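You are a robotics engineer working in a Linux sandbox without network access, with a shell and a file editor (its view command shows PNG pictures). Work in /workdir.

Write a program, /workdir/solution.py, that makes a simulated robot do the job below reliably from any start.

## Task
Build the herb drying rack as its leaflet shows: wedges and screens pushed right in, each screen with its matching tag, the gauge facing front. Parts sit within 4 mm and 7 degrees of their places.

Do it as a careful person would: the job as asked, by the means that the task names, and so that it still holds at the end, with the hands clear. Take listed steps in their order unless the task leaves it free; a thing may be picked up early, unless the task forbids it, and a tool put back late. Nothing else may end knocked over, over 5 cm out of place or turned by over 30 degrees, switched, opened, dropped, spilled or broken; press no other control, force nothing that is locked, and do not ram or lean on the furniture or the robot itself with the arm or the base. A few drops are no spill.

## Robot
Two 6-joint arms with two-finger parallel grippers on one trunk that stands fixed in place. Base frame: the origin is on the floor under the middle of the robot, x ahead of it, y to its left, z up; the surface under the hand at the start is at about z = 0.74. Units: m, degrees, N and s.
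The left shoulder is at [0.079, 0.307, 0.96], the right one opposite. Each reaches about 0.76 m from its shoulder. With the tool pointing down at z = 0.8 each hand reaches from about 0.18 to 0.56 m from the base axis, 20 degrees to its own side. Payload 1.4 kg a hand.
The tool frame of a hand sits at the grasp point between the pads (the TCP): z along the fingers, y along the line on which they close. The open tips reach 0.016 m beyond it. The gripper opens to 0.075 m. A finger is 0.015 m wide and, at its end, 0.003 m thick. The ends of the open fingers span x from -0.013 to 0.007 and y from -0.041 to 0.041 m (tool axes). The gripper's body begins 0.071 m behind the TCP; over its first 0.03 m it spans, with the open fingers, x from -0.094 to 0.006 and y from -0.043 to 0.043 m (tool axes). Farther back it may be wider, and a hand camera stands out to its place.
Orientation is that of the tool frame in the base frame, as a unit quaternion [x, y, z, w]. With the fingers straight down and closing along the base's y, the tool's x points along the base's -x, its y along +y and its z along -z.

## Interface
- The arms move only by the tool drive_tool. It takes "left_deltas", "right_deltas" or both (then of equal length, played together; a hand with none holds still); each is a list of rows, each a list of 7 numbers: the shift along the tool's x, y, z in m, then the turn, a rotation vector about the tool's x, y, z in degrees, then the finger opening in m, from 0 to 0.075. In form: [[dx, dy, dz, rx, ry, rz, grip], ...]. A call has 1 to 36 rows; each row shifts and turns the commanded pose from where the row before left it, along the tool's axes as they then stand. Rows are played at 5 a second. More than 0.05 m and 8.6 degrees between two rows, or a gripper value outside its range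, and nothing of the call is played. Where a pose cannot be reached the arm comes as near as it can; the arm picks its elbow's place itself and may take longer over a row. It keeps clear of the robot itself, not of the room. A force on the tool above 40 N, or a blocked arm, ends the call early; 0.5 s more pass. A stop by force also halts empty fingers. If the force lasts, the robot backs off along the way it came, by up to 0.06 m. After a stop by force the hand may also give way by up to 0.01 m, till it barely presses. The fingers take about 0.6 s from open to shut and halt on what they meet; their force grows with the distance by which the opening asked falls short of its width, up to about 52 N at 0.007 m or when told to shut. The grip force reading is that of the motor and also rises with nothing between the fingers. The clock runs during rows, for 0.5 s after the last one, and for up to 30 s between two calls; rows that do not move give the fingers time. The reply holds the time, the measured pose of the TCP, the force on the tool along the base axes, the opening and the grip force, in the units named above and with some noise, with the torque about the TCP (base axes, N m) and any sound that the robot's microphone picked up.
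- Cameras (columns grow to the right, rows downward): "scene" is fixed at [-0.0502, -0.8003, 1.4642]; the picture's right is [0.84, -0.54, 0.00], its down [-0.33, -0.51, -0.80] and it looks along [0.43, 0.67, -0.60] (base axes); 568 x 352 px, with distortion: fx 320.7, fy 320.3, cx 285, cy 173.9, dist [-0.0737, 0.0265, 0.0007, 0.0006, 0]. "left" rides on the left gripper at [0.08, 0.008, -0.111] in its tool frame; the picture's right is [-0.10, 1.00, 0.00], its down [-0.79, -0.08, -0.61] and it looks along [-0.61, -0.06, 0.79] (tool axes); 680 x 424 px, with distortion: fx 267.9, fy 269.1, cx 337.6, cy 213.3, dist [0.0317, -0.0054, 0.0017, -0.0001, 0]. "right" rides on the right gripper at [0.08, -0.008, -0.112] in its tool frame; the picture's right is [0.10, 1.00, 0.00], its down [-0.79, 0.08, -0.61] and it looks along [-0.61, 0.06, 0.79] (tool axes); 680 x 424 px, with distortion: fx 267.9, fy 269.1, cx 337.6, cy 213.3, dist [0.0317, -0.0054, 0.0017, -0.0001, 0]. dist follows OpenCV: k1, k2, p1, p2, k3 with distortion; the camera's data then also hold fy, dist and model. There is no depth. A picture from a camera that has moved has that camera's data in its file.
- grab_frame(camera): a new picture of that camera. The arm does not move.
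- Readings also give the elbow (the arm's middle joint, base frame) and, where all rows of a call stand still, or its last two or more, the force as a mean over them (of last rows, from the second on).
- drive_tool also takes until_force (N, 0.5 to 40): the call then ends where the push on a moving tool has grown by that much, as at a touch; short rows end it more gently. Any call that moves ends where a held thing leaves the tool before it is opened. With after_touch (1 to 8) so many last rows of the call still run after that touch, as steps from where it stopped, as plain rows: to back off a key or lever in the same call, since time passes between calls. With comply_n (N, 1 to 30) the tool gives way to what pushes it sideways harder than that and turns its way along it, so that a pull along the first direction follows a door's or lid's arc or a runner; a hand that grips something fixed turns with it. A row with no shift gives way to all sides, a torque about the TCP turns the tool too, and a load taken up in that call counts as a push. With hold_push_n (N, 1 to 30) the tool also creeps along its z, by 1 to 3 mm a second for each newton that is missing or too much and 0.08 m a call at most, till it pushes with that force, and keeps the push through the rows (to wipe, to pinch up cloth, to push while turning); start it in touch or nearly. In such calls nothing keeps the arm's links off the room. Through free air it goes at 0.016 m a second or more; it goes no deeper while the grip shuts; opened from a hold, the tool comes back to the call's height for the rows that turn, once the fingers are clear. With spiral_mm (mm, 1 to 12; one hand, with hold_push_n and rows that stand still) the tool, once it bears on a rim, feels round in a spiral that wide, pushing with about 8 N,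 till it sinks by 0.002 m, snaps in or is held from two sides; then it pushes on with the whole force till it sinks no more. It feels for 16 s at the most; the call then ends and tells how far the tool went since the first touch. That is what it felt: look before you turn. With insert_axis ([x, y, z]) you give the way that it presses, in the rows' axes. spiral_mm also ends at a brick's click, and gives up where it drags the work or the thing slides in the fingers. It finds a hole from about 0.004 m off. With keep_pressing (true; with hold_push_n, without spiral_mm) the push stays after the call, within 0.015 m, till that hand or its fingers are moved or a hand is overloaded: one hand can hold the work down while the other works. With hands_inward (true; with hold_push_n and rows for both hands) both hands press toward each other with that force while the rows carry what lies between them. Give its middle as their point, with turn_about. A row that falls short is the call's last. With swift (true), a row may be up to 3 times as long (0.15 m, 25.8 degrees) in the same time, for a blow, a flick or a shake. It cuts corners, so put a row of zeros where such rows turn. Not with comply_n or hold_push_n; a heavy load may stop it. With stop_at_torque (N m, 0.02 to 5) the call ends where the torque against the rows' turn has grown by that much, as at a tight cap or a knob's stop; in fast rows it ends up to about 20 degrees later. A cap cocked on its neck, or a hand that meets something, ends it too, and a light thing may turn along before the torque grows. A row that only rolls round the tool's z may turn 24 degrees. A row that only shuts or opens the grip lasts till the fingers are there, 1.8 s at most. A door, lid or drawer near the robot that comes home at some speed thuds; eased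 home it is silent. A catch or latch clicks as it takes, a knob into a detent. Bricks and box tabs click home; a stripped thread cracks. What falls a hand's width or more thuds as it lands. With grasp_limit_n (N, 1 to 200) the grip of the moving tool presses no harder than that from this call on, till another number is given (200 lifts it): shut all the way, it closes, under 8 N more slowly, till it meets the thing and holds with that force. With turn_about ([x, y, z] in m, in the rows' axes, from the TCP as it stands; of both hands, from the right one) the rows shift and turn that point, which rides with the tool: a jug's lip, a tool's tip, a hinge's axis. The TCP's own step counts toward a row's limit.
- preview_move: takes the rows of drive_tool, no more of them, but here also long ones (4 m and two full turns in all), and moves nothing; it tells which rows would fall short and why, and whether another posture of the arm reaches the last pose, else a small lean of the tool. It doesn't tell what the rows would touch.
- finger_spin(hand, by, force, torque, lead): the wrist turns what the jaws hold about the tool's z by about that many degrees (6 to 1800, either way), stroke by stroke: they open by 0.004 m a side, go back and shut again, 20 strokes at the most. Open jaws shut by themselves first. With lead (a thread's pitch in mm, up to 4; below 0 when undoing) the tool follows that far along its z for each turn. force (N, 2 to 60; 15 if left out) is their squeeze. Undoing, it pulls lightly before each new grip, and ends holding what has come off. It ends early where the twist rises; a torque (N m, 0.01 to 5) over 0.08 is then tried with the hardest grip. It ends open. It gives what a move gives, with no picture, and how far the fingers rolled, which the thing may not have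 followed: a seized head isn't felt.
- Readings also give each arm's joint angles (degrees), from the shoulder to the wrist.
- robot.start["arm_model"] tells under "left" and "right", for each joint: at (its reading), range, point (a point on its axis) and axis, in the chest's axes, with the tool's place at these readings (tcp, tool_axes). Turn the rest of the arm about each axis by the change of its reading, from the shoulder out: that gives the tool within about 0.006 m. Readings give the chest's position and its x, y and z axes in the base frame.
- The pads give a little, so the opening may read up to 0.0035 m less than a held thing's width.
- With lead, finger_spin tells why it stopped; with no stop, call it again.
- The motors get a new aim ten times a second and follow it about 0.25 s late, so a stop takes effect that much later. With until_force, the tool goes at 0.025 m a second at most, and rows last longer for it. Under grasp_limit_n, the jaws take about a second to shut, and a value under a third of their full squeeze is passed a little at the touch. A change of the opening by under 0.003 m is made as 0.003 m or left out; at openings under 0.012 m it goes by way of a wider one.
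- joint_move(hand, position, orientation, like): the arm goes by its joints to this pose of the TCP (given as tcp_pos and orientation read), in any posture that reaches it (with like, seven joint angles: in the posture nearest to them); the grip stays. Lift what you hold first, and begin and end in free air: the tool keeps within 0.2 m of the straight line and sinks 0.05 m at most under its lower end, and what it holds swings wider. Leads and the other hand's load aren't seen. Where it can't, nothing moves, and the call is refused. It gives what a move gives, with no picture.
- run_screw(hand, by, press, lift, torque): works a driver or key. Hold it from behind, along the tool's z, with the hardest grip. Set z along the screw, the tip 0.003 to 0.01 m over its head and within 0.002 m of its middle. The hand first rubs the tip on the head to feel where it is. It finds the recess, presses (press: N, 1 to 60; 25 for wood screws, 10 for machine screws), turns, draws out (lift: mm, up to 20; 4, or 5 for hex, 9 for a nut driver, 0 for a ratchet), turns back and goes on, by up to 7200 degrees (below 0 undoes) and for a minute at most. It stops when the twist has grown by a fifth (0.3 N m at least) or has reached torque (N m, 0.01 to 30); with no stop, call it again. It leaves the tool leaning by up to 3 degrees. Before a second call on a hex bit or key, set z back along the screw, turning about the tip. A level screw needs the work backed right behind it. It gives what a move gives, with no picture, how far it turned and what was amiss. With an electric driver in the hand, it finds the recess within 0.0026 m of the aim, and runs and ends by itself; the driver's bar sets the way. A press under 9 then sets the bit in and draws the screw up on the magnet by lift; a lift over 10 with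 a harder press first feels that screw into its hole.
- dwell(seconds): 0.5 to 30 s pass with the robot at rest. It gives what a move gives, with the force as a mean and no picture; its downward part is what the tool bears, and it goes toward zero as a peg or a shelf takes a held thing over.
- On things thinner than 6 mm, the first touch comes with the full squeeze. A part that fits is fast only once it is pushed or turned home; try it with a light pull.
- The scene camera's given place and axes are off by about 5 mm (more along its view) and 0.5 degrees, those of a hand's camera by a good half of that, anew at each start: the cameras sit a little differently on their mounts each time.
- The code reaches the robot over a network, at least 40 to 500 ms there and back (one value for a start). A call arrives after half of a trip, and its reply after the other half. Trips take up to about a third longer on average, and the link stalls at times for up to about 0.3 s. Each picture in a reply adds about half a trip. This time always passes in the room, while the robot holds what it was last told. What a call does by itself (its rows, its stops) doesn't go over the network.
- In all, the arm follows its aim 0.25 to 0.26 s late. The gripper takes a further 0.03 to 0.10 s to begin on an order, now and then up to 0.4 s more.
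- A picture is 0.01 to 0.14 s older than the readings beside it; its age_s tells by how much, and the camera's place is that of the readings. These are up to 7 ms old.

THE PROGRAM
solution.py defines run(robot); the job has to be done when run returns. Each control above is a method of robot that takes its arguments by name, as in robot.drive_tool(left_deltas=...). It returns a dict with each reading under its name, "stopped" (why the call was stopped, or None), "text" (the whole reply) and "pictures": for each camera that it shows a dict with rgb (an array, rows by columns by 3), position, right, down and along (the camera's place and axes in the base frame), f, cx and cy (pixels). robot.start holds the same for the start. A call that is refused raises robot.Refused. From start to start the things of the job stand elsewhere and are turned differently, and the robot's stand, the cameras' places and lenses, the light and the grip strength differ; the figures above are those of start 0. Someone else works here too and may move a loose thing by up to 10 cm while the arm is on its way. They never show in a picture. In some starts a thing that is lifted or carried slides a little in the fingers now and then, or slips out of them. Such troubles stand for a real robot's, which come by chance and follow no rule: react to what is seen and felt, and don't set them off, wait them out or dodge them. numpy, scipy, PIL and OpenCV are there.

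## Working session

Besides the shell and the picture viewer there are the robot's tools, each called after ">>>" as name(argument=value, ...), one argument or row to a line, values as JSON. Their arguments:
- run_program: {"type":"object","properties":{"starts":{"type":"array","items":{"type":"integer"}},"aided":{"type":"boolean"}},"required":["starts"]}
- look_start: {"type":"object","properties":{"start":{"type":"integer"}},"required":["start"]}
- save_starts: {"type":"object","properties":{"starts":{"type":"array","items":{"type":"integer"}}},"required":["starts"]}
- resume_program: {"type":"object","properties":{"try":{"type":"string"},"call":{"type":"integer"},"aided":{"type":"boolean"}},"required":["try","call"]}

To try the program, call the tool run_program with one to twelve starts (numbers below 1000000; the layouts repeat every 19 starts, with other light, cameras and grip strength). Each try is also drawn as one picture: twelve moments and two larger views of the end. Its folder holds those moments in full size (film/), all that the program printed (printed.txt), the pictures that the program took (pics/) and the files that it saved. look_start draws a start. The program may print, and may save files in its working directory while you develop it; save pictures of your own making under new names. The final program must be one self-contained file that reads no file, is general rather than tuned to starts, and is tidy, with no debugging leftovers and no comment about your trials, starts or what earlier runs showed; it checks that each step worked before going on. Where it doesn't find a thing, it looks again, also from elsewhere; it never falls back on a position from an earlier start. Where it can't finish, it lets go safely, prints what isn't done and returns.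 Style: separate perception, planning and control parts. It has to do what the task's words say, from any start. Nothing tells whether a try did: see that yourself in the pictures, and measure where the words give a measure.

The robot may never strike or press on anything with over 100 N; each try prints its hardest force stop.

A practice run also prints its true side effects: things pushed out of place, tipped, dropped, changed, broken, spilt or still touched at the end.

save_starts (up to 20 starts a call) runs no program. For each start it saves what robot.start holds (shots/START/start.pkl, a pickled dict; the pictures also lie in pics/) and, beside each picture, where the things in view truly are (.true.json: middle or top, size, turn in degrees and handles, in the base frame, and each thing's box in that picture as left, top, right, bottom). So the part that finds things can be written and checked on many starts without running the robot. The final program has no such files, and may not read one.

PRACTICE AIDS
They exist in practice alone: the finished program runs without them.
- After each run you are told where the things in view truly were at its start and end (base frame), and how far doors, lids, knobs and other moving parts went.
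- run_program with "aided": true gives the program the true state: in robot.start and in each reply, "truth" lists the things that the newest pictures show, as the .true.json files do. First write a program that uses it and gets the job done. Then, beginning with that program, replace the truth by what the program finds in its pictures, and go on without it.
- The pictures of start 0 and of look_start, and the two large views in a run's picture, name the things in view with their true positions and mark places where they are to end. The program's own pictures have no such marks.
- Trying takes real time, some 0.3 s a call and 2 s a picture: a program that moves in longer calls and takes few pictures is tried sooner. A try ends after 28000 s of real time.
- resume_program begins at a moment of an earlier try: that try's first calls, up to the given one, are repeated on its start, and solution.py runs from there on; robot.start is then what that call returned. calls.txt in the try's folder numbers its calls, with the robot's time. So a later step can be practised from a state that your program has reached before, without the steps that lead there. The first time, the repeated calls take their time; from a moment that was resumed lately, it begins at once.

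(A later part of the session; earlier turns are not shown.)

```bash
cd /workdir; cat src/44_world.py; grep -n -B1 -A6 "HOLDER_POSES =" src/*.py
```

```text
# ==================================================================================================
# Perception: fitting the estimate to pictures
# ==================================================================================================

USUAL_BOARD = shift_mm(445, -40, 752)
BOARD_SPREAD = spread((60, 90, 1), (0.02, 0.02, 5))
SEARCH_ABOVE = 2.5          # pixels of doubt from which edges are no longer matched without a search
EDGE_SIGMAS = (2.5, 2, 1.6, 1.3, 1, 1, 0.8, 0.8)
SURELY_THERE, LIKELY_THERE, HARDLY_THERE = 0.85, 0.6, 0.3
GOOD_FIT, CLEARLY_BETTER = 0.35, 0.25
GOOD_PICTURE = 0.4
TELLING_EXTENT = 120        # pixels of edges, fewer of which can't tell one pose from another
LARGE_EXTENT = 300
FRESH_GRIP = spread((1.5, 0.5, 1.5), (0.5, 2.5, 0.5))
LIGHT_GRIP = spread((1.2, 0.5, 1.2), (0.5, 0.7, 0.5))
RACK_SHIFT = spread((8, 8, 0), (0, 0, 4))
HEAVY_SLIDE = spread((7, 0.2, 7), (0.2, 12, 0.2))
LIGHT_SLIDE = spread((7, 0.2, 7), (0.2, 0.4, 0.2))


def read_tool(reply, side):
    return make_pose(reply[side + "_tcp_pos"], Rotation.from_quat(reply[side + "_orientation"]).as_matrix())


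def read_joints(reply, side):
    return solve_joints(invert(ARM_ROOTS[side]) @ read_tool(reply, side))


def hand_hulls(opening):
    """The faces of convex solids that cover a hand's fingers and body."""
    fingers = [(hull + opening / 2 * Y) * (1, side, 1) for hull in FINGER_HULLS for side in (1, -1)]
    return [np.unique(ConvexHull(points).equations.round(6), axis=0) - (0, 0, 0, 0.7 * MM)
            for points in [box_corners(HAND_BODY), *fingers]]


@dataclass
class Fit:
    """How a body's expected look agrees with a picture; extent is its visible edges in pixels."""
    edges: float
    colour: float
    extent: float

    @property
    def score(self):
        return min(self.edges + max(0.4 * self.colour, 0.25 * self.colour), 2 * self.edges)

    @staticmethod
    def joined(fits):
        extent = sum(fit.extent for fit in fits)
        edges, colour = sum(np.array([fit.edges, fit.colour]) * fit.extent for fit in fits) / max(extent, 1)
        return Fit(edges, colour, extent)


class Sight:
    """Everything that can hide something from an arm's camera, as it stands at one moment."""

    def __init__(self, world, arm):
        self.lens, self.mount = world.lenses[arm], arm.camera.value
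        self.bodies = [(body.shape, invert(body.pose)) for body in world.bodies if body.known]
        other = world.other_arm(arm)
        self.own_hulls, self.other_hulls = hand_hulls(arm.opening), hand_hulls(other.opening)
        self.other_tool = other.pose
        behind_hand = (SPHERE_LINKS != 6) | (SPHERE_RADII != HAND_BODY_SPHERE)
        self.spheres = sphere_centres(other.links_at(other.joints))[behind_hand], SPHERE_RADII[behind_hand]

    def behind_arms(self, camera, points):
        hidden = spheres_hide(camera[:3, 3], points, *self.spheres)
        for tool, hulls in ((camera @ invert(self.mount), self.own_hulls), (self.other_tool, self.other_hulls)):
            eye, local = place_of(invert(tool), camera[:3, 3]), transform(invert(tool), points)
            for planes in hulls:
                hidden |= hull_hides(eye, local, planes)
        return hidden

    def behind_bodies(self, camera, points):
        points, hidden = points + 1.5 * MM * unit(camera[:3, 3] - points), np.zeros(len(points), bool)
        for shape, back in self.bodies:
            eye, local = place_of(back, camera[:3, 3]), transform(back, points)
            near = boxes_hide(eye, local, shape.bounds) & ~hidden
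            hidden[near] = boxes_hide(eye, local[near], shape.boxes)
        return hidden

    def sees(self, camera, points, free=None):
        """Which points are in view; a picture's free pixels may stand in for the arms."""
        local = transform(invert(camera), points)
        seen = self.lens.shows(local)
        if seen.any():
            seen[seen] = ~self.behind_arms(camera, points[seen]) if free is None else free.take(self.lens.cells(local[seen]))
            seen[seen] = ~self.behind_bodies(camera, points[seen])
        return seen

    def visible(self, camera, body, samples, free=None):
        return samples[self.sees(camera, transform(body.pose, samples.lifted()), free)]

    def hidden_sketch(self, camera, body):
        return [self.behind_bodies(camera, transform(body.pose, samples.lifted())) for samples, _ in body.shape.sketch]

    def free_pixels(self, camera):
        lens = self.lens
        grid = np.stack(np.meshgrid(np.arange(1.5, lens.width, 4), np.arange(1.5, lens.height, 4)), -1)
        hidden = self.behind_arms(camera, transform(camera, lens.rays(grid).reshape(-1, 3))).reshape(grid.shape[:2])
        hidden = cv2.resize(hidden.astype(np.uint8), (lens.width, lens.height), interpolation=cv2.INTER_NEAREST)
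        return lens.usable & (hidden == 0)


class World:
    """What is believed about the robot and the things, and how pictures improve that."""

    def __init__(self, start):
        self.estimate = Estimate()
        self.rng = np.random.default_rng(0)
        self.robot = self.estimate.add(Frame(None, invert(USUAL_BOARD)), np.zeros(6))
        self.estimate.loosen(self.robot, BOARD_SPREAD, np.eye(4))
        self.arms, self.lenses = [Arm(side, self.robot) for side in SIDES], {}
        for arm in self.arms:
            data = start["pictures"][arm.side]
            axes = Rotation.from_matrix(np.column_stack([data["right"], data["down"], data["along"]])).as_matrix()
            arm.camera.value = invert(read_tool(start, arm.side)) @ make_pose(data["position"], axes)
            self.estimate.add_arm(arm)
            arm.joints, self.lenses[arm] = read_joints(start, arm.side), Lens(data)
        self.board = Body("work board", board_shape())
        self.bodies = [self.board]
        self.base = self.add(Body("rack base", base_shape(), None, BASE_PLACE), spread((0.7, 0.7, 0.1), (0, 0, 0.2)))
        self.searching = True           # whether there may be parts in places that aren't known
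        self.disturbed = False          # whether the rack has been touched
        self.seats = leaflet_seats()
        self.parts = [self.add(Part(seat.kind), np.zeros(6)) for seat in self.seats]

    def add(self, body, spreads):
        self.bodies.append(body)
        return self.estimate.add(body, spreads)

    def lose(self, part):
        """Takes a part, and all that it holds, to be no longer where it was."""
        for other in self.held_by(part):
            self.lose(other)
        if part.seat is not None:
            part.seat.part, part.seat.done = None, False
        part.value, part.lost_at = part.pose, part.centre
        part.parent, part.seat, part.known = None, None, False

    def holders_of(self, seat):
        return [holder.part for holder in seat.holders] or [self.base]

    def held_by(self, part):
        return [other for other in self.parts if other.seat is not None and part.seat in other.seat.holders]

    def other_arm(self, arm):
        return next(other for other in self.arms if other is not arm)

    def load_of(self, arm):
        return next((body for body in self.bodies if body.parent is arm), None)

    @property
    def rack(self):
        return [self.base, *(part for part in self.parts if part.seat and not part.held)]

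    def sway_modes(self):
        """The groups of seated parts that lean together, each with the change of all unknowns for a radian."""
        seated = self.rack[1:]
        frames = [part for part in seated if not part.seat.holders]
        for group in [seated] if len(seated) > len(frames) else [[frame] for frame in frames]:
            mode = np.zeros(self.estimate.size)
            for part in (part for part in group if len(part.seat.holders) != 1):
                _, y, z = part.pose[:3, 3]
                twist = (0, SWAY_PIVOT, -y, 1, 0, 0) if part in frames else (0, SWAY_PIVOT - z, 0, 0, 0, 0)
                mode[part.slot] = adjoint(invert(part.pose)) @ (twist - part.jacobian(len(mode)) @ mode)
            yield group, mode

    def doubt_seating(self, part, distance):
        """Allows for a part having moved in its seat, above all along its way."""
        self.estimate.loosen(part, distance * np.pad(np.abs(part.kind.way) + 0.1, (0, 3), constant_values=1.3), part.pose)

    def touch_rack(self):
        """Allows for the rack, and what slides in it, having been moved a little."""
        self.disturbed = True
        self.estimate.loosen(self.base, 0.05 * RACK_SHIFT, self.base.pose)
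        for part in self.rack[1:]:
            self.doubt_seating(part, 0.5 * MM * part.kind.slides)
        for _, mode in self.sway_modes():
            self.estimate.covariance += (0.2 * DEG) ** 2 * np.outer(mode, mode)

    def picture(self, arm, rgb):
        return Picture(rgb, self.lenses[arm], arm, Sight(self, arm).free_pixels(arm.camera.pose))

    def fit_of(self, picture, body, sight=None):
        sight, camera = sight or Sight(self, picture.arm), picture.pose
        edges, faces = (sight.visible(camera, body, samples, picture.free).moved(body.pose)
                        for samples in (body.shape.edges, body.shape.sketch[1][0]))
        if len(edges) < 8:
            return Fit(0.0, 0.0, 0.0)
        _, normals, _, _, along = edge_geometry(picture.lens, camera, edges)
        bins = direction_bins(normals[:, 0], normals[:, 1])
        evidence = picture.edge_evidence(bins, transform(invert(camera), edges.points), 1)
        colour = sum(picture.paint_evidence(paint, transform(invert(camera), faces.points[faces.labels == paint]), 1).sum()
                     for paint in np.unique(faces.labels))
        return Fit(evidence @ along / along.sum(), colour / max(len(faces), 5), along.sum() * body.shape.spacing)

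    def _doubt(self, arm, edges, covariance):
        """By how many pixels edges may lie from where they are expected, at one standard deviation."""
        rows = edge_geometry(self.lenses[arm], arm.camera.pose, edges)[2]
        return float(np.sqrt(np.percentile(((rows @ covariance) * rows).sum(1), 80)))

    def _search(self, picture, sight, bodies, covariance, doubt):
        """The move, in the board's frame, that best lays a rigid group of bodies on a picture."""
        picture.pose, axes = picture.arm.camera.pose, make_pose(bodies[0].centre)
        mapping = adjoint(invert(axes))
        root = np.linalg.cholesky(mapping @ covariance @ mapping.T + 1e-12 * np.eye(6))
        placed = [(body.shape, invert(axes) @ body.pose, sight.hidden_sketch(picture.pose, body)) for body in bodies]
        gain = 400 if bodies[0] is self.board else 50 / bodies[0].shape.radius

        def score(rows, sigma):
            changes = axes @ twist_pose(rows @ root.T)
            fit = sum(match_scores(shape, changes @ pose, picture, sigma, hidden) * shape.radius for shape, pose, hidden in placed)
            return gain * fit - 0.5 * (rows ** 2).sum(1)

        coarsest = max(doubt, 5) if bodies[0] is self.board else 5
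        sigmas = [sigma for sigma in (16, 8, 4, 2) if sigma < coarsest for _ in range(4)]
        samples = self.rng.normal(size=(int(np.clip(500 * doubt, 2000, 8000)), 6))
        best = climb_peaks(score, samples, np.full(6, 0.8), sigmas + [2, 2], self.rng, 2 * len(sigmas) - 4)[0][0]
        return axes @ twist_pose(root @ best) @ invert(axes)

    def _rough_fit(self, picture, sight, bodies, values, correction, forced):
        """Searches for a group of bodies, led by the first, if its place in the picture is in doubt;
        returns the new correction."""
        arm, estimate, frame = picture.arm, self.estimate, bodies[0]
        edges = [sight.visible(arm.camera.pose, body, body.shape.sketch[0][0]).moved(body.pose) for body in bodies]
        bodies, edges = [b for b, e in zip(bodies, edges) if len(e) > 15 or b is self.board], Samples.joined(edges)
        if not bodies or len(edges) < 15:
            return correction
        unknowns = slice(0, estimate.size) if frame is self.board else frame.slot
        prior = estimate.covariance[unknowns, unknowns]
        jacobian = estimate.relative_jacobian(frame, arm.camera)[:, unknowns]
        covariance = jacobian @ prior @ jacobian.T
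        doubt = self._doubt(arm, edges, covariance)
        if doubt < SEARCH_ABOVE and not forced:
            return correction
        change = self._search(picture, sight, bodies, covariance * (4 if forced else 1), doubt)
        wanted, correction = invert(arm.camera.pose) @ change @ frame.pose, correction.copy()
        for _ in range(4):
            jacobian = estimate.relative_jacobian(frame, arm.camera, frame.pose)[:, unknowns]
            missing = pose_twist(invert(frame.pose) @ arm.camera.pose @ wanted) + jacobian @ correction[unknowns]
            correction[unknowns] = prior @ jacobian.T @ np.linalg.solve(jacobian @ prior @ jacobian.T + 1e-10 * np.eye(6), missing)
            estimate.apply(values, correction)
        return correction

    def _fit_edges(self, picture, bodies, forced):
        """Moves all unknowns to where the bodies' edges lie on the picture's; returns their covariance."""
        arm, estimate = picture.arm, self.estimate
        values, correction, sight = estimate.values(), np.zeros(estimate.size), Sight(self, arm)
        for body in bodies:
            group = [b for b in bodies if not b.held] if body is self.board else [body]
            correction = self._rough_fit(picture, sight, group, values, correction, forced and body is self.board)
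        for step, sigma in enumerate(EDGE_SIGMAS):
            if step % 4 == 0:
                sight = Sight(self, arm)
                seen = [(body, sight.visible(arm.camera.pose, body, body.shape.edges)) for body in bodies]
            information, pull = np.zeros((estimate.size, estimate.size)), np.zeros(estimate.size)
            for body, edges in seen:
                if len(edges) >= 8:
                    matrix, vector = edge_equations(picture, arm.camera.pose, body, edges, sigma)
                    jacobian = estimate.relative_jacobian(body, arm.camera)
                    information += jacobian.T @ matrix @ jacobian
                    pull += jacobian.T @ vector
            covariance = estimate.narrowed(information)
            correction = covariance @ (pull + information @ correction)
            estimate.apply(values, correction)
        picture.pose = arm.camera.pose
        return covariance

    def _match(self, picture):
        """Fits the estimate to a picture.  Bodies that aren't where they were thought to be are left
        out.  Sets picture.fits, and returns whether the picture could be matched at all."""
        values, bodies = self.estimate.values(), [body for body in self.bodies if body.known]
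        forced = False
        for _ in range(4):
            covariance = self._fit_edges(picture, bodies, forced)
            sight = Sight(self, picture.arm)
            fits = {body: self.fit_of(picture, body, sight) for body in bodies}
            picture.fits.update(fits)
            matched = Fit.joined(fits.values()).edges > GOOD_PICTURE
            astray = [body for body in bodies[1:] if fits[body].extent and fits[body].score < GOOD_FIT]
            if matched and not astray:
                self.estimate.covariance = covariance
                return True
            self.estimate.apply(values, np.zeros(self.estimate.size))
            if forced and not matched and not astray:
                break
            if matched or forced:
                bodies = [body for body in bodies if body not in astray]
            forced = not matched
        picture.pose = picture.arm.camera.pose
        return False

    def _mode_scores(self, picture, group, modes):
        """Rates rows of amounts of some changes of the unknowns by how well a group of bodies then fits a picture."""
        sight = Sight(self, picture.arm)
        placed = [(body.shape, body.pose, modes @ body.jacobian(self.estimate.size).T, sight.hidden_sketch(picture.pose, body))
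                  for body in group]
        return lambda rows, sigma: sum(shape.radius * match_scores(shape, twist_pose(rows @ twists) @ pose, picture, sigma, hidden)
                                       for shape, pose, twists, hidden in placed)

    def _follow_sway(self, picture):
        """Leans the seated parts to where a picture shows them."""
        angles = np.linspace(-5, 5, 81) * DEG
        for group, mode in self.sway_modes():
            angle = angles[np.argmax(self._mode_scores(picture, group, mode[None])(angles[:, None], 2) - 0.1 * np.abs(angles))]
            self.estimate.apply(self.estimate.values(), angle * mode)
            self.estimate.covariance += (0.1 * DEG + min(abs(angle), 0.3 * DEG)) ** 2 * np.outer(mode, mode)

    def _follow_rack(self, picture):
        """Slides the base over the board to where a picture shows the rack."""
        modes = np.vstack([(np.eye(self.estimate.size)[self.base.slot] * RACK_SHIFT[:, None])[RACK_SHIFT > 0],
                           *(2 * DEG * mode for _, mode in self.sway_modes())])
        fit = self._mode_scores(picture, [body for body in self.rack if not body.shape.small], modes)
        samples = self.rng.normal(size=(6000, len(modes))) * self.rng.choice([0.3, 1], (6000, len(modes)))
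        rows, _ = climb_peaks(lambda rows, sigma: fit(rows, sigma) - 0.002 * length(rows), samples, np.full(len(modes), 0.4),
                              [8, 4, 4, 4, 2, 2, 2, 2], self.rng, 8)
        self.estimate.apply(self.estimate.values(), rows[0] @ modes)
        self.estimate.covariance += 0.1 ** 2 * modes.T @ modes

    def _follow_shift(self, picture, belief, part, way, farthest):
        """Looks for a part back along a way in its own axes, and reconsiders a belief if it shows elsewhere."""
        def redraw():
            part.value = value
            self.doubt_seating(part, 1 * MM)

        mode, shifts = np.zeros(self.estimate.size), np.arange(-farthest, 10 * MM, 0.5 * MM)
        mode[part.slot] = np.pad(way, (0, 3))
        group = [part, *(other for other in self.held_by(part) if not other.held)]
        shift = shifts[np.argmax(self._mode_scores(picture, group, mode[None])(shifts[:, None], 2) - 0.2 * np.abs(shifts))]
        value = part.value @ make_pose(shift * way)
        return self._reconsider(picture, belief, redraw, [part], GOOD_PICTURE) if abs(shift) > 1.2 * MM else belief

    def _seek_in_hand(self, picture, belief, part):
        """Looks for a part in all the ways that it can lie between the fingers, and reconsiders a belief with the best."""
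        def values(rows):
            return PAD @ twist_pose(rows * slide) @ invert(PAD) @ part.value

        def score(rows, sigma):
            poses = values(rows)
            off_pads = box_distance(place_of(invert(poses), PAD[:3, 3]), part.shape.boxes).min(1) > 15 * MM
            return match_scores(part.shape, arm.pose @ poses, picture, sigma) - 0.02 * length(rows) - off_pads

        arm, size = part.parent, part.shape.radius / MM
        slide = spread((size / 2.5, 1, size / 2.5), (0.5, 25, 0.5))
        samples = self.rng.normal(size=(40000, 6)) * self.rng.choice([0.1, 0.3, 1], (40000, 6))
        sigmas = [4, 4, 2, 2, 2, 2, 2] if part.shape.small else [8, 8, 4, 4, 4, 2, 2, 2, 2]
        rows, _ = climb_peaks(score, samples, np.array([0.25, 1.5, 0.25, 1.5, 0.25, 1.5]), sigmas, self.rng, 20)
        regrip = partial(self.estimate.reset, part, arm, values(rows[0]), FRESH_GRIP, arm.pose @ PAD)
        self._reconsider(picture, belief, regrip, [part], max(picture.fits[part].score + CLEARLY_BETTER, LIKELY_THERE))

    def doubt_grip(self, part, seen):
        """Allows for a held part having slid: if its own hand's camera has seen it, only along that line of sight."""
        arm = part.parent
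        if seen:
            sight = make_pose(part.centre, aligning(Z, unit(part.centre - arm.camera.pose[:3, 3])))
            self.estimate.loosen(part, spread((0, 0, 4 if part.shape.small else 1), 0), sight)
        else:
            self.estimate.loosen(part, 0.7 * (LIGHT_SLIDE if part.shape.small else HEAVY_SLIDE), arm.pose @ PAD)

    def _reconsider(self, picture, belief, change, bodies, least):
        """Matches a picture anew after a change to the belief before it, and keeps that if some bodies fit clearly better."""
        former = self.estimate.belief(), picture.matched, dict(picture.fits)
        self.estimate.restore(belief)
        picture.pose = picture.arm.camera.pose
        change()
        changed = self.estimate.belief()
        picture.matched = self._match(picture)
        before, after = (Fit.joined([fits[body] for body in bodies]).score for fits in (former[2], picture.fits))
        if after > max(before + 0.05, least):
            return changed
        self.estimate.restore(former[0])
        picture.pose, picture.matched, picture.fits = picture.arm.camera.pose, *former[1:]
        return belief

    def fuse(self, picture, grip_unknown=False):
        """Improves the estimate with a new picture, which may show that a part has slid in its seat or in
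        the other hand, or that the rack has moved."""
        def fits_badly(body):
            return picture.fits[body].extent > LARGE_EXTENT and picture.score_of(body) <= LIKELY_THERE

        self._follow_sway(picture)
        belief, shown = self.estimate.belief(), self.load_of(self.other_arm(picture.arm))
        picture.matched = self._match(picture)
        for part in self.rack[1:]:
            if picture.matched and part.kind.slides and fits_badly(part):
                belief = self._follow_shift(picture, belief, part, part.kind.way, 25 * MM)
        in_view = shown is not None and shown.seat is None and picture.fits[shown].extent > LARGE_EXTENT
        if in_view and shown.kind.slack:
            belief = self._follow_shift(picture, belief, shown, shown.pose[2, :3], 1.4 * shown.kind.slack)
        if self.disturbed and any(map(fits_badly, self.rack)):
            belief = self._reconsider(picture, belief, partial(self._follow_rack, picture), list(picture.fits), 0.0)
        if grip_unknown or (in_view and not shown.shape.small and picture.score_of(shown) < SURELY_THERE):
            self._seek_in_hand(picture, belief, shown)

    def lay_on(self, pictures, part, pose, spreads):
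        """Takes a part to lie near a pose, fits it to earlier pictures, and returns how well they show it."""
        axes, row, information = make_pose(place_of(pose, part.shape.centre)), np.zeros(6), np.eye(6)
        root = adjoint(axes) * spreads
        part.parent, part.value, part.known = None, pose, True
        sight = Sight(self, self.arms[0])
        seen = [(picture, sight.visible(picture.pose, part, part.shape.edges, picture.free)) for picture in pictures]
        for sigma in EDGE_SIGMAS:
            information, pull = np.eye(6), -row
            for picture, edges in seen:
                if len(edges) >= 8:
                    matrix, vector = edge_equations(picture, picture.pose, part, edges, sigma)
                    information, pull = information + root.T @ matrix @ root, pull + root.T @ vector
            row = row + np.linalg.solve(information, pull)
            part.value = axes @ twist_pose(spreads * row) @ invert(axes) @ pose
        self.estimate.reset(part, None, part.value, spreads * np.minimum(0.3 + 2 * np.sqrt(np.diag(np.linalg.inv(information))), 1), axes)
        sight = Sight(self, self.arms[0])
        return Fit.joined([self.fit_of(picture, part, sight) for picture in pictures])


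src/25_parts.py-119-# Where the board's own holders keep parts, as far as they do.
src/25_parts.py:120:HOLDER_POSES = {
src/25_parts.py-121-    "side frame": [shift_mm(90, 337, 22), shift_mm(90, 393, 22) @ turn(Z, np.pi)],
src/25_parts.py-122-    "nettle tag": [shift_mm(-115, 334, 5)], "calendula tag": [shift_mm(-115, 396, 5)],
src/25_parts.py-123-    "lavender tag": [shift_mm(-45, 334, 5)], "chamomile tag": [shift_mm(-45, 396, 5)],
src/25_parts.py-124-    "gauge": [shift_mm(80, -395, 5) @ turn(Z, quarter * np.pi / 2) for quarter in range(4)],
src/25_parts.py-125-}
src/25_parts.py-126-
```

```bash
cd /workdir; cat src/25_parts.py
```

```text
@dataclass
class Pinch:
    """A pair of faces to hold: their normal and distance, spots between them, as x, y, z and cost,
    and whether the very tips of the fingers will do."""
    normal: np.ndarray
    width: float
    spots: list
    by_tips: bool = False


@dataclass(eq=False)
class Kind:
    """What is common to parts of one sort."""
    name: str
    shape: Shape
    pinches: list
    weight: float = 0.0                 # newtons
    way: np.ndarray = None              # in which it goes in, in its own axes
    depth: float = 0.0                  # from the mouth of its seat to the end
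    tips: list = None                   # its points that have to find the way in
    rises: tuple = ((0, 0),)            # millimetres from the end, and by how many it is carried above its way there
    shortfalls: tuple = (0.0,)          # how far from the end it may be let go, to be pushed home later
    leans: tuple = (0.0,)               # angles about y at which it may be put in, to right itself
    symmetries: tuple = (np.eye(4),)
    slack: float = 0.0                  # how far it may slide down in the fingers, unseen by their camera
    level: bool = False                 # whether it has to stay the right way up
    clamp: object = None                # what the fingers close on to squeeze it home

    @property
    def slides(self):
        """Whether it goes in level, so that its weight doesn't keep it home."""
        return self.way[2] == 0

    def offset(self, distance):
        """Where it is, in its seat's axes, on the way in at a distance from the end."""
        return np.interp(distance, *np.transpose(self.rises) * MM) * Z - distance * self.way


def frame_kind():
    spots = [(side * x, 0, z, cost) for side in (1, -1)
             for x, z, cost in ((42, 168, 0.1), (25, 171, 0.05), (42, 152, 0.1), (42, 114, 0.1))]
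    pinches = [Pinch(Y, 8, spots + [(0, 0, 171, 0), (0, 0, 186, 0.1)]), Pinch(X, 30, [(0, 0, 196, 0.5)])]
    pinches += [Pinch(X, 16, [(side * 42, 0, z, 0.4) for side in (1, -1) for z in (80, 118)])]
    return Kind("side frame", frame_shape(), pinches, 0.8, -Z, 18 * MM, [(-35, 0, -18), (35, 0, -18)], slack=24 * MM)


def bar_kind():
    pinches = [Pinch(X, 48, [(0, y, z, abs(y) / 300) for y in range(-84, 85, 28) for z in (4, 8, 12)]),
               Pinch(Z, 16, [(x, y, 8, 0.2 + abs(y) / 300) for x in (-15, 15) for y in (-40, 0, 40)])]
    return Kind("top bar", bar_shape(), pinches, 0.8, -Z, 35 * MM, [(0, -FRAME_OFFSET, 0), (0, FRAME_OFFSET, 0)],
                symmetries=(np.eye(4), turn(Z, np.pi)), level=True)


def wedge_kind():
    pinches = [Pinch(X, 13, [(-12, y, z, 0) for y in (-4, 0, 4) for z in (15, 18, 20)]),
               Pinch(Y, 14, [(x, 0, z, 0) for x in (-12, -15) for z in (6, 12, 18)]),
               Pinch(Z, 24, [(-12, y, 12, 0.1) for y in (-4, 0, 4)]),
               Pinch(X, 13, [(-12, 0, z, 0) for z in (23, 25.5, 28)], True),
               Pinch(Y, 14, [(-12, 0, z, 0) for z in (20.5, 23, 25.5, 28)], True)]
    head_and_tenon = Shape([block((-32, 16), 14, (9, 19)), block((-32, 32), 8, (0, 8.5))])
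    clamp = Kind("wedge and tenon", head_and_tenon, [Pinch(X, 48, [(-8, y, z, 0) for y in (-3, 0, 3) for z in (12, 14, 16)])])
    return Kind("wedge", wedge_shape(), pinches, 0.05, X, 24 * MM, [(17, 0, 4), (-5, 0, 4)],
                ((19, 0), (26, 0.8), (31, 5)), (19 * MM,), clamp=clamp)


def screen_kind(herb):
    pinches = [Pinch(Y, 14.6, [(x, 0, z, cost) for x, cost in ((-51, 0), (-56, 0.03), (-61, 0.12)) for z in (8, 10, 12)]),
               Pinch(Y, 26, [(-50, 44, 10, 0.5)]), Pinch(X, 6, [(-37, side * 73, 10, 1.5) for side in (1, -1)])]
    return Kind(herb + " screen", screen_shape(herb), pinches, 0.6, X, 101 * MM, [(67, -66, 0), (67, 66, 0)],
                ((25, 0), (60, 4)), (0.0, 25 * MM), level=True)


def tag_kind(herb):
    pinches = [Pinch(Y, 36, [(0, 0, 20, 0), (0, 0, 23, 0.05)]),
               Pinch(X, 4, [(0, y, 21, abs(y) / 200) for y in (-11, 0, 11)] + [(0, 0, 24, 0.3)])]
    pinches += [Pinch(Y, width, [(side * x, 0, z, 0) for side in (1, -1) for x in (4.7, 5.7, 6.7, 7.7) for z in levels], True)
                for width, levels in ((36, (19, 23)), (12, (2,)))]
    return Kind(herb + " tag", tag_shape(herb), pinches, 0.03, -Z, 12 * MM, [(0, -6, 0), (0, 6, 0)], leans=(0.0, -5 * DEG, 5 * DEG))


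def gauge_kind():
    pinches = [Pinch(Y, 44, [(0, 0, 40, 0)]), Pinch(X, 14, [(0, 0, 40, 0), (0, 0, 52, 0.05), (0, 12, 44, 0.1), (0, -12, 44, 0.1)])]
    pinches += [Pinch(turn(X, angle * DEG)[:3, 1], 44, [(0, 0, 40, 0.4)]) for angle in (-45, -30, -15, 15, 30, 45)]
    return Kind("gauge", gauge_shape(), pinches, 0.4, -Z, 13 * MM, [(0, -5, 0), (0, 5, 0)])


@dataclass(eq=False)
class Seat:
    """A part's place in the rack: its pose on the base, the seats of the parts that hold it, the part
    once it is there, whether that was seen to be right, how often it was put right or sought in vain, and
    the grips that came to nothing."""
    name: str
    kind: Kind
    nominal: np.ndarray
    holders: tuple = ()
    part: object = None
    done: bool = False
    corrections: int = 0
    vain_searches: int = 0
    failed_grips: tuple = ()


def leaflet_seats():
    """The seats in the order of the leaflet's steps."""
    frame, wedge = frame_kind(), wedge_kind()
    frames = (Seat("right frame", frame, shift_mm(0, -FRAME_OFFSET, BASE_TOP)),
              Seat("left frame", frame, shift_mm(0, FRAME_OFFSET, BASE_TOP) @ turn(Z, np.pi)))
    bar = Seat("top bar", bar_kind(), shift_mm(z=BAR_UNDERSIDE), frames)
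    seats = [*frames, bar]
    for side, seat in zip(("right", "left"), frames):
        pinned = seat.nominal @ shift_mm(0, -1.5, BAR_TOP - BASE_TOP) @ turn(Z, -np.pi / 2)
        seats.append(Seat(side + " wedge", wedge, pinned, (seat,)))
    for level, herb in enumerate(HERBS):
        screen = Seat(herb + " screen", screen_kind(herb), shift_mm(-16, 0, FIRST_RUNNER + level * RUNNER_PITCH), frames)
        seats += [screen, Seat(herb + " tag", tag_kind(herb), screen.nominal @ shift_mm(-48.7, 44, 4), (screen,))]
    return [*seats, Seat("gauge", gauge_kind(), shift_mm(z=BAR_TOP - 13), (bar,))]


# Where the board's own holders keep parts, as far as they do.
HOLDER_POSES = {
    "side frame": [shift_mm(90, 337, 22), shift_mm(90, 393, 22) @ turn(Z, np.pi)],
    "nettle tag": [shift_mm(-115, 334, 5)], "calendula tag": [shift_mm(-115, 396, 5)],
    "lavender tag": [shift_mm(-45, 334, 5)], "chamomile tag": [shift_mm(-45, 396, 5)],
    "gauge": [shift_mm(80, -395, 5) @ turn(Z, quarter * np.pi / 2) for quarter in range(4)],
}
```

```bash
cd /workdir; grep -h -B1 -A1 "shows_elsewhere" runs/04[6-9]*/log.txt runs/051*/log.txt 2>/dev/null | grep -v '^--' | cut -c1-110 | paste - - - | cut -c1-200; ls runs/051_start210 | head; cat lg
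```

```text
   38 c43    pic 21 left OK 0.74 sidf 0.70/0.3/1018	   38 c43    shows_elsewhere side frame	   38 c43     -> True
  432 c824  MEM 421	  432 c824  {'plan_path': (153, 33), 'picture': (194, 12), 'fuse': (194, 209), 'find_board': (1, 1), 'ranked_v	   40 c43    pic 21 left OK 0.78 sidf 0.81/0.1/1105
   40 c43    shows_elsewhere side frame	   40 c43     -> False	   47 c81    pic 29 left OK 0.54 sidf 0.51/0.4/1459
   47 c81    shows_elsewhere side frame	   47 c81     -> False	  535 c840  MEM 420
  535 c840  {'plan_path': (169, 70), 'picture': (204, 13), 'fuse': (201, 256), 'find_board': (1, 2), 'ranked_v	   36 c47    pic 23 left OK 0.84 sidf 0.90/-0.2/961	   36 c47    shows_elsewhere side fra
   36 c47     -> False	   45 c79    pic 31 left OK 0.71 sidf 0.60/0.6/1466	   45 c79    shows_elsewhere side frame
   45 c79     -> False	   55 c115  MEM 403	   55 c115  {'plan_path': (33, 5), 'picture': (39, 2), 'fuse': (39, 20), 'find_board': (1, 2), 'ranked_views':
calls.txt
ck_00_c40.pkl
ck_01_c80.pkl
ck_stop_c119.pkl
film
film.png
log.txt
o_001.jpg
o_002.jpg
o_003.jpg
#!/bin/bash
# medium log: lg RUN from to [extra grep -v]
awk -v a=$2 -v b=$3 '{c=substr($2,2)+0} c>=a && c<=b' /workdir/runs/$1/log.txt | grep -v "park\|-> \|LEAN\|${4:-zzzz}" | cut -c7-${W:-170} | sed 's/trim \[[^]]*\]//; s/  */ /g; s/\[ /[/g; s/-0\.0\b/0/g; s/\b0\.0\b/0/g'
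```

```bash
cd /workdir; ./db - "STEPS=2;_SL=Scout.still_lies;_N=[];Scout.still_lies=lambda s,a,p:(_SL(s,a,p),_N.append(1))[0] and len(_N)>1"
```

```text
CK=None;STEPS=14;STEPS=2;_SL=Scout.still_lies;_N=[];Scout.still_lies=lambda s,a,p:(_SL(s,a,p),_N.append(1))[0] and len(_N)>1
imports
```

>>> run_program(
  starts=[210,226,209,213],
  aided=true,
)

```text
start 210: the program ran to its end; ended at 301 s after 136 calls; force stops 0; side effects: none; picture: runs/052_start210/film.png
truly, at the start (base frame, m): side frame middle [0.495, 0.283, 0.872], turned -90.0 degrees; side frame middle [0.496, 0.231, 0.872], turned 90.0 degrees; top bar middle [0.398, -0.528, 0.76], turned 117.0 degrees; wedge key middle [0.217, -0.454, 0.747], turned -32.0 degrees; wedge key middle [0.279, -0.533, 0.764], turned 67.0 degrees; humidity gauge middle [0.486, -0.503, 0.788], turned -90.0 degrees; nettle screen middle [0.328, -0.313, 0.76], turned -90.0 degrees; nettle tag middle [0.291, 0.226, 0.771], turned -90.0 degrees; calendula screen middle [0.488, 0.097, 0.76], turned -90.0 degrees; calendula tag middle [0.29, 0.288, 0.771], turned -90.0 degrees; lavender screen middle [0.328, 0.097, 0.76], turned -90.0 degrees; lavender tag middle [0.361, 0.226, 0.771], turned -90.0 degrees; chamomile screen middle [0.488, -0.313, 0.76], turned -90.0 degrees; chamomile tag middle [0.36, 0.288, 0.771], turned -90.0 degrees; teal work board middle [0.406, -0.108, 0.757], turned -90.0 degrees; rack base middle [0.481, -0.108, 0.765], turned -90.0 degrees
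truly, at the end (base frame, m): side frame middle [0.48, -0.038, 0.876], turned -90.0 degrees; side frame middle [0.481, -0.178, 0.876], turned 90.0 degrees; top bar middle [0.398, -0.528, 0.76], turned 117.0 degrees; wedge key middle [0.217, -0.454, 0.747], turned -32.0 degrees; wedge key middle [0.279, -0.533, 0.764], turned 67.0 degrees; humidity gauge middle [0.486, -0.503, 0.788], turned -90.0 degrees; nettle screen middle [0.328, -0.313, 0.76], turned -90.0 degrees; calendula screen middle [0.488, 0.097, 0.76], turned -90.0 degrees; lavender screen middle [0.328, 0.097, 0.76], turned -90.0 degrees; chamomile screen middle [0.488, -0.313, 0.76], turned -90.0 degrees; teal work board middle [0.406, -0.108, 0.757], turned -90.0 degrees; rack base middle [0.481, -0.108, 0.765], turned -90.0 degrees; herb drying rack leaflet middle [0.744, -0.098, 0.873], turned -98.0 degrees
Setback: the side frame isn't where it was

start 226: the program ran to its end; ended at 281 s after 122 calls; force stops 0; side effects: none; picture: runs/052_start226/film.png
truly, at the start (base frame, m): side frame middle [0.618, 0.338, 0.872], turned -97.0 degrees; side frame middle [0.612, 0.287, 0.872], turned 83.0 degrees; top bar middle [0.496, -0.373, 0.76], turned -7.0 degrees; wedge key middle [0.451, -0.437, 0.764], turned -66.0 degrees; wedge key middle [0.592, -0.456, 0.764], turned -161.0 degrees; humidity gauge middle [0.52, -0.474, 0.783], turned -147.0 degrees; nettle screen middle [0.383, -0.235, 0.76], turned -97.0 degrees; nettle tag middle [0.408, 0.305, 0.771], turned -97.0 degrees; calendula screen middle [0.607, 0.161, 0.76], turned -12.0 degrees; calendula tag middle [0.415, 0.367, 0.771], turned -97.0 degrees; lavender screen middle [0.408, 0.144, 0.76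], turned -168.0 degrees; lavender tag middle [0.477, 0.297, 0.771], turned -97.0 degrees; chamomile screen middle [0.542, -0.253, 0.76], turned -97.0 degrees; chamomile tag middle [0.485, 0.359, 0.771], turned -97.0 degrees; teal work board middle [0.484, -0.04, 0.757], turned -97.0 degrees; rack base middle [0.559, -0.048, 0.765], turned -97.0 degrees
truly, at the end (base frame, m): side frame middle [0.566, 0.021, 0.876], turned -96.0 degrees; side frame middle [0.551, -0.118, 0.876], turned 83.0 degrees; top bar middle [0.496, -0.373, 0.76], turned -7.0 degrees; wedge key middle [0.451, -0.437, 0.764], turned -66.0 degrees; wedge key middle [0.592, -0.456, 0.764], turned -161.0 degrees; humidity gauge middle [0.52, -0.474, 0.783], turned -147.0 degrees; nettle screen middle [0.383, -0.235, 0.76], turned -97.0 degrees; calendula screen middle [0.607, 0.161, 0.76], turned -12.0 degrees; lavender screen middle [0.408, 0.144, 0.76], turned -168.0 degrees; lavender tag middle [0.477, 0.297, 0.771], turned -97.0 degrees; chamomile screen middle [0.542, -0.253, 0.76], turned -97.0 degrees; chamomile tag middle [0.485, 0.359, 0.771], turned -97.0 degrees; rack base middle [0.559, -0.048, 0.765], turned -97.0 degrees; teal work board middle [0.484, -0.04, 0.757], turned -97.0 degrees; herb drying rack leaflet middle [0.775, -0.209, 0.873], turned -97.0 degrees
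Setback: the side frame isn't where it was

start 209: the program ran to its end; ended at 1545 s after 456 calls; force stops 1, the hardest at 40 N; side effects: none; picture: runs/052_start209/film.png
truly, at the start (base frame, m): side frame middle [0.575, 0.26, 0.872], turned -95.0 degrees; side frame middle [0.57, 0.208, 0.872], turned 85.0 degrees; top bar middle [0.474, -0.455, 0.76], turned -5.0 degrees; wedge key middle [0.4, -0.573, 0.752], turned 117.0 degrees; wedge key middle [0.257, -0.479, 0.764], turned 27.0 degrees; humidity gauge middle [0.498, -0.523, 0.788], turned -95.0 degrees; nettle screen middle [0.357, -0.32, 0.76], turned -95.0 degrees; nettle tag middle [0.366, 0.22, 0.771], turned -95.0 degrees; calendula screen middle [0.551, 0.075, 0.76], turned -95.0 degrees; calendula tag middle [0.371, 0.282, 0.771], turned -95.0 degrees; lavender screen middle [0.392, 0.089, 0.76], turned -95.0 degrees; lavender tag middle [0.435, 0.214, 0.771], turned -95.0 degrees; chamomile screen middle [0.516, -0.334, 0.76], turned -95.0 degrees; chamomile tag middle [0.441, 0.276, 0.771], turned -95.0 degrees; teal work board middle [0.452, -0.122, 0.757], turned -95.0 degrees; rack base middle [0.527, -0.129, 0.765], turned -95.0 degrees
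truly, at the end (base frame, m): side frame middle [0.509, -0.19, 0.876], turned 87.0 degrees; side frame middle [0.692, 0.254, 0.76], turned 177.0 degrees; top bar middle [0.47, -0.448, 0.76], turned -3.0 degrees; wedge key middle [0.4, -0.573, 0.752], turned 117.0 degrees; wedge key middle [0.255, -0.48, 0.764], turned 29.0 degrees; humidity gauge middle [0.497, -0.515, 0.788], turned -93.0 degrees; nettle screen middle [0.349, -0.317, 0.76], turned -93.0 degrees; nettle tag middle [0.34, 0.223, 0.771], turned -93.0 degrees; calendula screen middle [0.53, 0.084, 0.76], turned -93.0 degrees; calendula tag middle [0.343, 0.285, 0.771], turned -93.0 degrees; lavender screen middle [0.371, 0.093, 0.76], turned -93.0 degrees; chamomile screen middle [0.509, -0.325, 0.76], turned -93.0 degrees; chamomile tag middle [0.413, 0.282, 0.771], turned -93.0 degrees; teal work board middle [0.438, -0.116, 0.757], turned -93.0 degrees; rack base middle [0.512, -0.12, 0.765], turned -93.0 degrees; wrapped soap middle [0.48, -0.788, 0.749], turned -11.0 degrees
Setback: the side frame isn't where it was
Setback: the side frame is no longer in the hand
Setback: the side frame isn't where it was
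Setback: the left arm has not arrived
Setback: the left arm was stopped: stopped in row 16 (left hand): the force on the tool passed its limit at 40 N (the readings are from after the stop); the commanded pose is now the measured one
Setback: the left arm has not arrived
Setback: the left arm has not arrived
Setback: the left arm has not arrived
Setback: no way was found to handle the side frame
Setback: the side frame was not found
solution.py:3410: UserWarning: Gimbal lock detected. Setting third angle to zero since it is not possible to uniquely determine all angles.
  if not quiet: _log(_n,' '.join(s for s in map(_short,[*a,*k.values()]) if s!='.')); _D.depth+=1
Setback: the side frame was not found
Setback: the side frame was not found
Setback: the side frame was not found
Setback: the side frame was not found
UNDONE ['left frame'] True

start 213: the program ran to its end; ended at 553 s after 252 calls; force stops 0; side effects: none; picture: runs/052_start213/film.png
truly, at the start (base frame, m): side frame middle [0.575, 0.399, 0.872], turned -92.0 degrees; side frame middle [0.573, 0.347, 0.872], turned 88.0 degrees; top bar middle [0.359, -0.396, 0.76], turned -172.0 degrees; wedge key middle [0.338, -0.034, 0.764], turned 64.0 degrees; wedge key middle [0.578, -0.452, 0.747], turned 8.0 degrees; humidity gauge middle [0.542, -0.3, 0.783], turned -14.0 degrees; nettle screen middle [0.386, -0.19, 0.76], turned -92.0 degrees; nettle tag middle [0.368, 0.35, 0.771], turned -92.0 degrees; calendula screen middle [0.561, 0.214, 0.76], turned -92.0 degrees; calendula tag middle [0.37, 0.412, 0.771], turned -92.0 degrees; lavender screen middle [0.384, 0.212, 0.76], turned -119.0 degrees; lavender tag middle [0.438, 0.347, 0.771], turned -92.0 degrees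; chamomile screen middle [0.546, -0.196, 0.76], turned -92.0 degrees; chamomile tag middle [0.44, 0.409, 0.771], turned -92.0 degrees; plantain salve tin middle [0.373, -0.616, 0.749], turned -92.0 degrees; teal work board middle [0.471, 0.012, 0.757], turned -92.0 degrees
truly, at the end (base frame, m): side frame middle [0.548, 0.083, 0.876], turned 88.0 degrees; side frame middle [0.543, -0.061, 0.876], turned 88.0 degrees; top bar middle [0.359, -0.396, 0.76], turned -172.0 degrees; wedge key middle [0.578, -0.452, 0.747], turned 8.0 degrees; humidity gauge middle [0.542, -0.3, 0.783], turned -14.0 degrees; nettle screen middle [0.386, -0.19, 0.76], turned -92.0 degrees; nettle tag middle [0.368, 0.35, 0.771], turned -92.0 degrees; calendula screen middle [0.561, 0.214, 0.76], turned -92.0 degrees; calendula tag middle [0.37, 0.412, 0.771], turned -92.0 degrees; lavender screen middle [0.384, 0.212, 0.76], turned -119.0 degrees; lavender tag middle [0.438, 0.347, 0.771], turned -92.0 degrees; chamomile screen middle [0.546, -0.196, 0.76], turned -92.0 degrees; chamomile tag middle [0.44, 0.409, 0.771], turned -92.0 degrees; rack base middle [0.546, 0.009, 0.765], turned -92.0 degrees; teal work board middle [0.471, 0.012, 0.757], turned -92.0 degrees; herb drying rack leaflet middle [0.814, -0.089, 0.873], turned -83.0 degrees
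Setback: the side frame isn't where it was
Setback: the left arm was stopped: stopped in row 36 (left hand): the held thing left the tool; the commanded pose is now the measured one
Setback: the side frame isn't where it was
```

```bash
cd /workdir; W=150 ./lg 052_start213 46 260 "settle\|truth\|glide\|relax\|travel\|hover\|seek\|observe\|advance\|MEM" | head -120
```

```text
c48 pic 23 left OK 0.78 sidf 0.91/0.8/1032
c48 !! Setback the side frame isn't where it was
c48 recover 
c51 locate side frame [right frame]
c51 search side frame
c51 scan 0.1300
c53 pic 24 left OK 0.73 
c55 pic 25 left OK 0.82 
c55 find side frame 0.1300
c55 examine side frame (90.0 393.0 22.0|180.0 0 0)
c57 pic 26 left OK 0.81 
c57 plan side frame l8 c2.60 (53.1 392.9 192.6|-1.4 -85.7 1.2) > (-60.8 -42.8 255.4|-111.3 -39.3 19.0) short 0
c57 plan side frame l8 c2.58 (53.0 392.9 193.8|-0.7 -80.5 0.3) > (-143.7 21.7 344.0|-135.5 -79.3 44.3) short 0
c57 take side frame
c59 pic 27 left OK 0.94 sidf 0.94/0.5/1103
c68 width 7.3 force 54
c70 pic 28 left OK 0.98 sidf 1.15/0.7/478
c70 in hand moved [0.4 0. 0.5 0.1 -4.2 0.2]
c70 hand_over side frame
c71 STOPPED stopped in row 36 (left hand): the held thing left the tool; the commanded pose is now the measured one
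c71 TEXT heard: thud
c71 TEXT stopped in row 36 (left hand): the held thing left the tool; the commanded pose is now the measured one
c71 !! Setback the left arm was stopped: stopped in row 36 (left hand): the held thing left the tool; the commanded pose is now the measured 
c71 recover 
c78 locate side frame [right frame]
c78 search side frame
c78 scan 0.1300
c80 pic 29 left OK 0.54 sidf -0.23/0.5/2073
c82 pic 30 left OK 0.90 
c82 find side frame 0.1300
c82 examine side frame (153.1 152.8 62.3|-110.1 83.7 168.6)
c84 pic 31 left OK 0.87 
c84 examine side frame (188.1 269.2 16.2|45.2 8.1 95.7)
c86 pic 32 left OK -0.02 sidf -0.15/0.5/2243
c86 scan 0.2500
c88 pic 33 left OK 0.52 sidf -0.19/0.8/1682
c90 pic 34 left OK 0.97 
c92 pic 35 left OK 0.49 sidf -0.10/0.4/2968
c92 find side frame 0.2500
c92 examine side frame (90.0 337.0 22.0|0 0 0)
c94 pic 36 left OK 0.51 sidf -0.12/0.7/1543
c94 plan side frame l8 c2.09 (42.5 392.5 189.1|0.3 -20.3 0.1) > (-104.5 171.8 324.8|-142.9 -34.1 77.0) short 0
c94 plan side frame l8 c0.16 (78.2 337.6 194.8|0.8 -75.6 -0.4) > (64.1 -71.9 199.0|0 -75.0 0) short 0
c94 take side frame
c97 pic 37 left OK 0.30 sidf -0.07/-0.1/1218 sidf 0.78/0.6/942
c109 width 7.5 force 54
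c111 pic 38 left OK 0.39 sidf 0.02/-0.1/1170 sidf 0.85/0.7/936
c111 in hand moved [-0.6 0.1 1.2 -0.4 0.5 -0.1]
c111 insert side frame
c113 pic 39 left OK 0.93 sidf 0.93/0.5/896
c115 pic 40 right OK 0.97 sidf 0.99/0.8/2289
c118 pic 41 left OK 1.06 sidf 1.06/0.4/900
c120 pic 42 right OK 0.93 sidf -0.14/-0.2/454 sidf 1.05/0.8/2978
c120 in hand moved [0.1 -0. -1. -0. -0.1 0.1]
c131 pic 43 left OK 0.88 sidf 0.88/0.4/972
c131 sits_right side frame
c133 pic 44 right OK 0.75 sidf -0.12/-0.1/688 sidf 0.93/0.8/2529
c133 SEATED right frame off (-0.2 0.1 0.1|-0.2 0.2 -0.1) nominal (-0.2 0.1 0.1|-0.2 0.2 -0.1)
c133 ==== STEP left frame
c133 plan side frame l8 c0.14 (80.4 392.7 199.4|0.2 -50.3 0.1) > (64.7 72.3 203.3|0.1 -50.2 -0.1) short 0
c133 take side frame
c137 pic 45 left UNMATCHED -0.13 sidf -0.13/0.6/784
c137 ERR side [26.7 -117.3 120.5] tilt 0/90
c137 !! Setback the side frame isn't where it was
c137 recover 
c140 locate side frame [left frame]
c140 search side frame
c140 scan 0.1300
c142 pic 46 left OK 1.05 
c144 pic 47 left OK 1.07 
c144 find side frame 0.1300
c144 examine side frame (129.6 483.4 1.4|36.2 2.0 88.5)
c146 pic 48 left OK 1.01 
c146 examine side frame (90.0 393.0 22.0|180.0 0 0)
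c149 pic 49 left OK 0.83 
c149 scan 0.2500
c151 pic 50 left OK 0.95 
c153 pic 51 left OK 1.15 
c155 pic 52 left OK 1.02 
c155 find side frame 0.2500
c155 examine side frame (-34.4 499.7 1.0|-85.5 0 -90.0)
c157 pic 53 left OK 1.13 
c159 pic 54 left OK 1.14 
c161 pic 55 left OK 1.25 
c163 pic 56 left OK 0.49 
c163 plan side frame l16 c4.58 (44.3 464.9 10.8|4.8 -20.1 0.1) > (-153.6 -18.8 278.8|31.0 -52.3 -94.3) short 0
c163 take side frame
c166 pic 57 left OK 0.63 sidf 0.39/0.8/3469
c166 ERR side [1.2 -0.2 3.6] tilt 90/90
c166 shows_elsewhere side frame
c178 width 15.2 force 54
c180 pic 58 left OK 0.58 sidf 0.34/0.8/4015
c180 ERR side [0.6 0.7 3.4] tilt 89/89
c180 hand_over side frame
c183 pic 59 left UNMATCHED 0.32 sidf 0.26/0.8/3893
c183 ERR side [-1.2 4. 0.3] tilt 40/40
c184 pic 60 left UNMATCHED 0.39 sidf 0.34/0.8/3879
c184 ERR side [-1.2 4. 0.3] tilt 40/40
c184 find_in_hand side frame
c186 pic 61 right OK 0.81 sidf 0.64/0.6/1597
c186 ERR side [-2.3 4. -0.5] tilt 40/40
c189 pic 62 right OK 0.87 sidf 0.87/0.4/1194
c189 ERR side [-2. 4.6 -0.7] tilt 41/40
c200 width 7.3 force 54
c204 pic 63 right OK 0.97 sidf 1.00/0.8/1317
c204 in hand moved [-0.8 0.5 0.3 -2.5 -1.2 -0. ]
c204 ERR side [0.3 7.4 0.4] tilt 39/40
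c204 hand_over side frame
c208 pic 64 right OK 0.83 sidf 0.83/0.3/752
c208 ERR side [-2.1 4.4 -6.9] tilt 71/71
c211 pic 65 left OK 0.47 sidf 0.25/0.7/1087
c211 ERR side [-2.6 1.9 -3.8] tilt 72/71
c214 width 7.5 force 54
c218 pic 66 left OK 0.65 sidf 0.40/0.7/1455
c218 in hand moved [3.2 -0.4 0.6 0.1 -1.1 -0.1]
c218 ERR side [-1.8 2.5 -4.3] tilt 71/71
c218 insert side frame
c221 pic 67 left OK 0.66 sidf 0.53/0.7/1471
c221 ERR side [-0.1 -4.1 -0.1] tilt 1/1
c224 pic 68 right OK 0.71 sidf 0.65/0.7/1049
```

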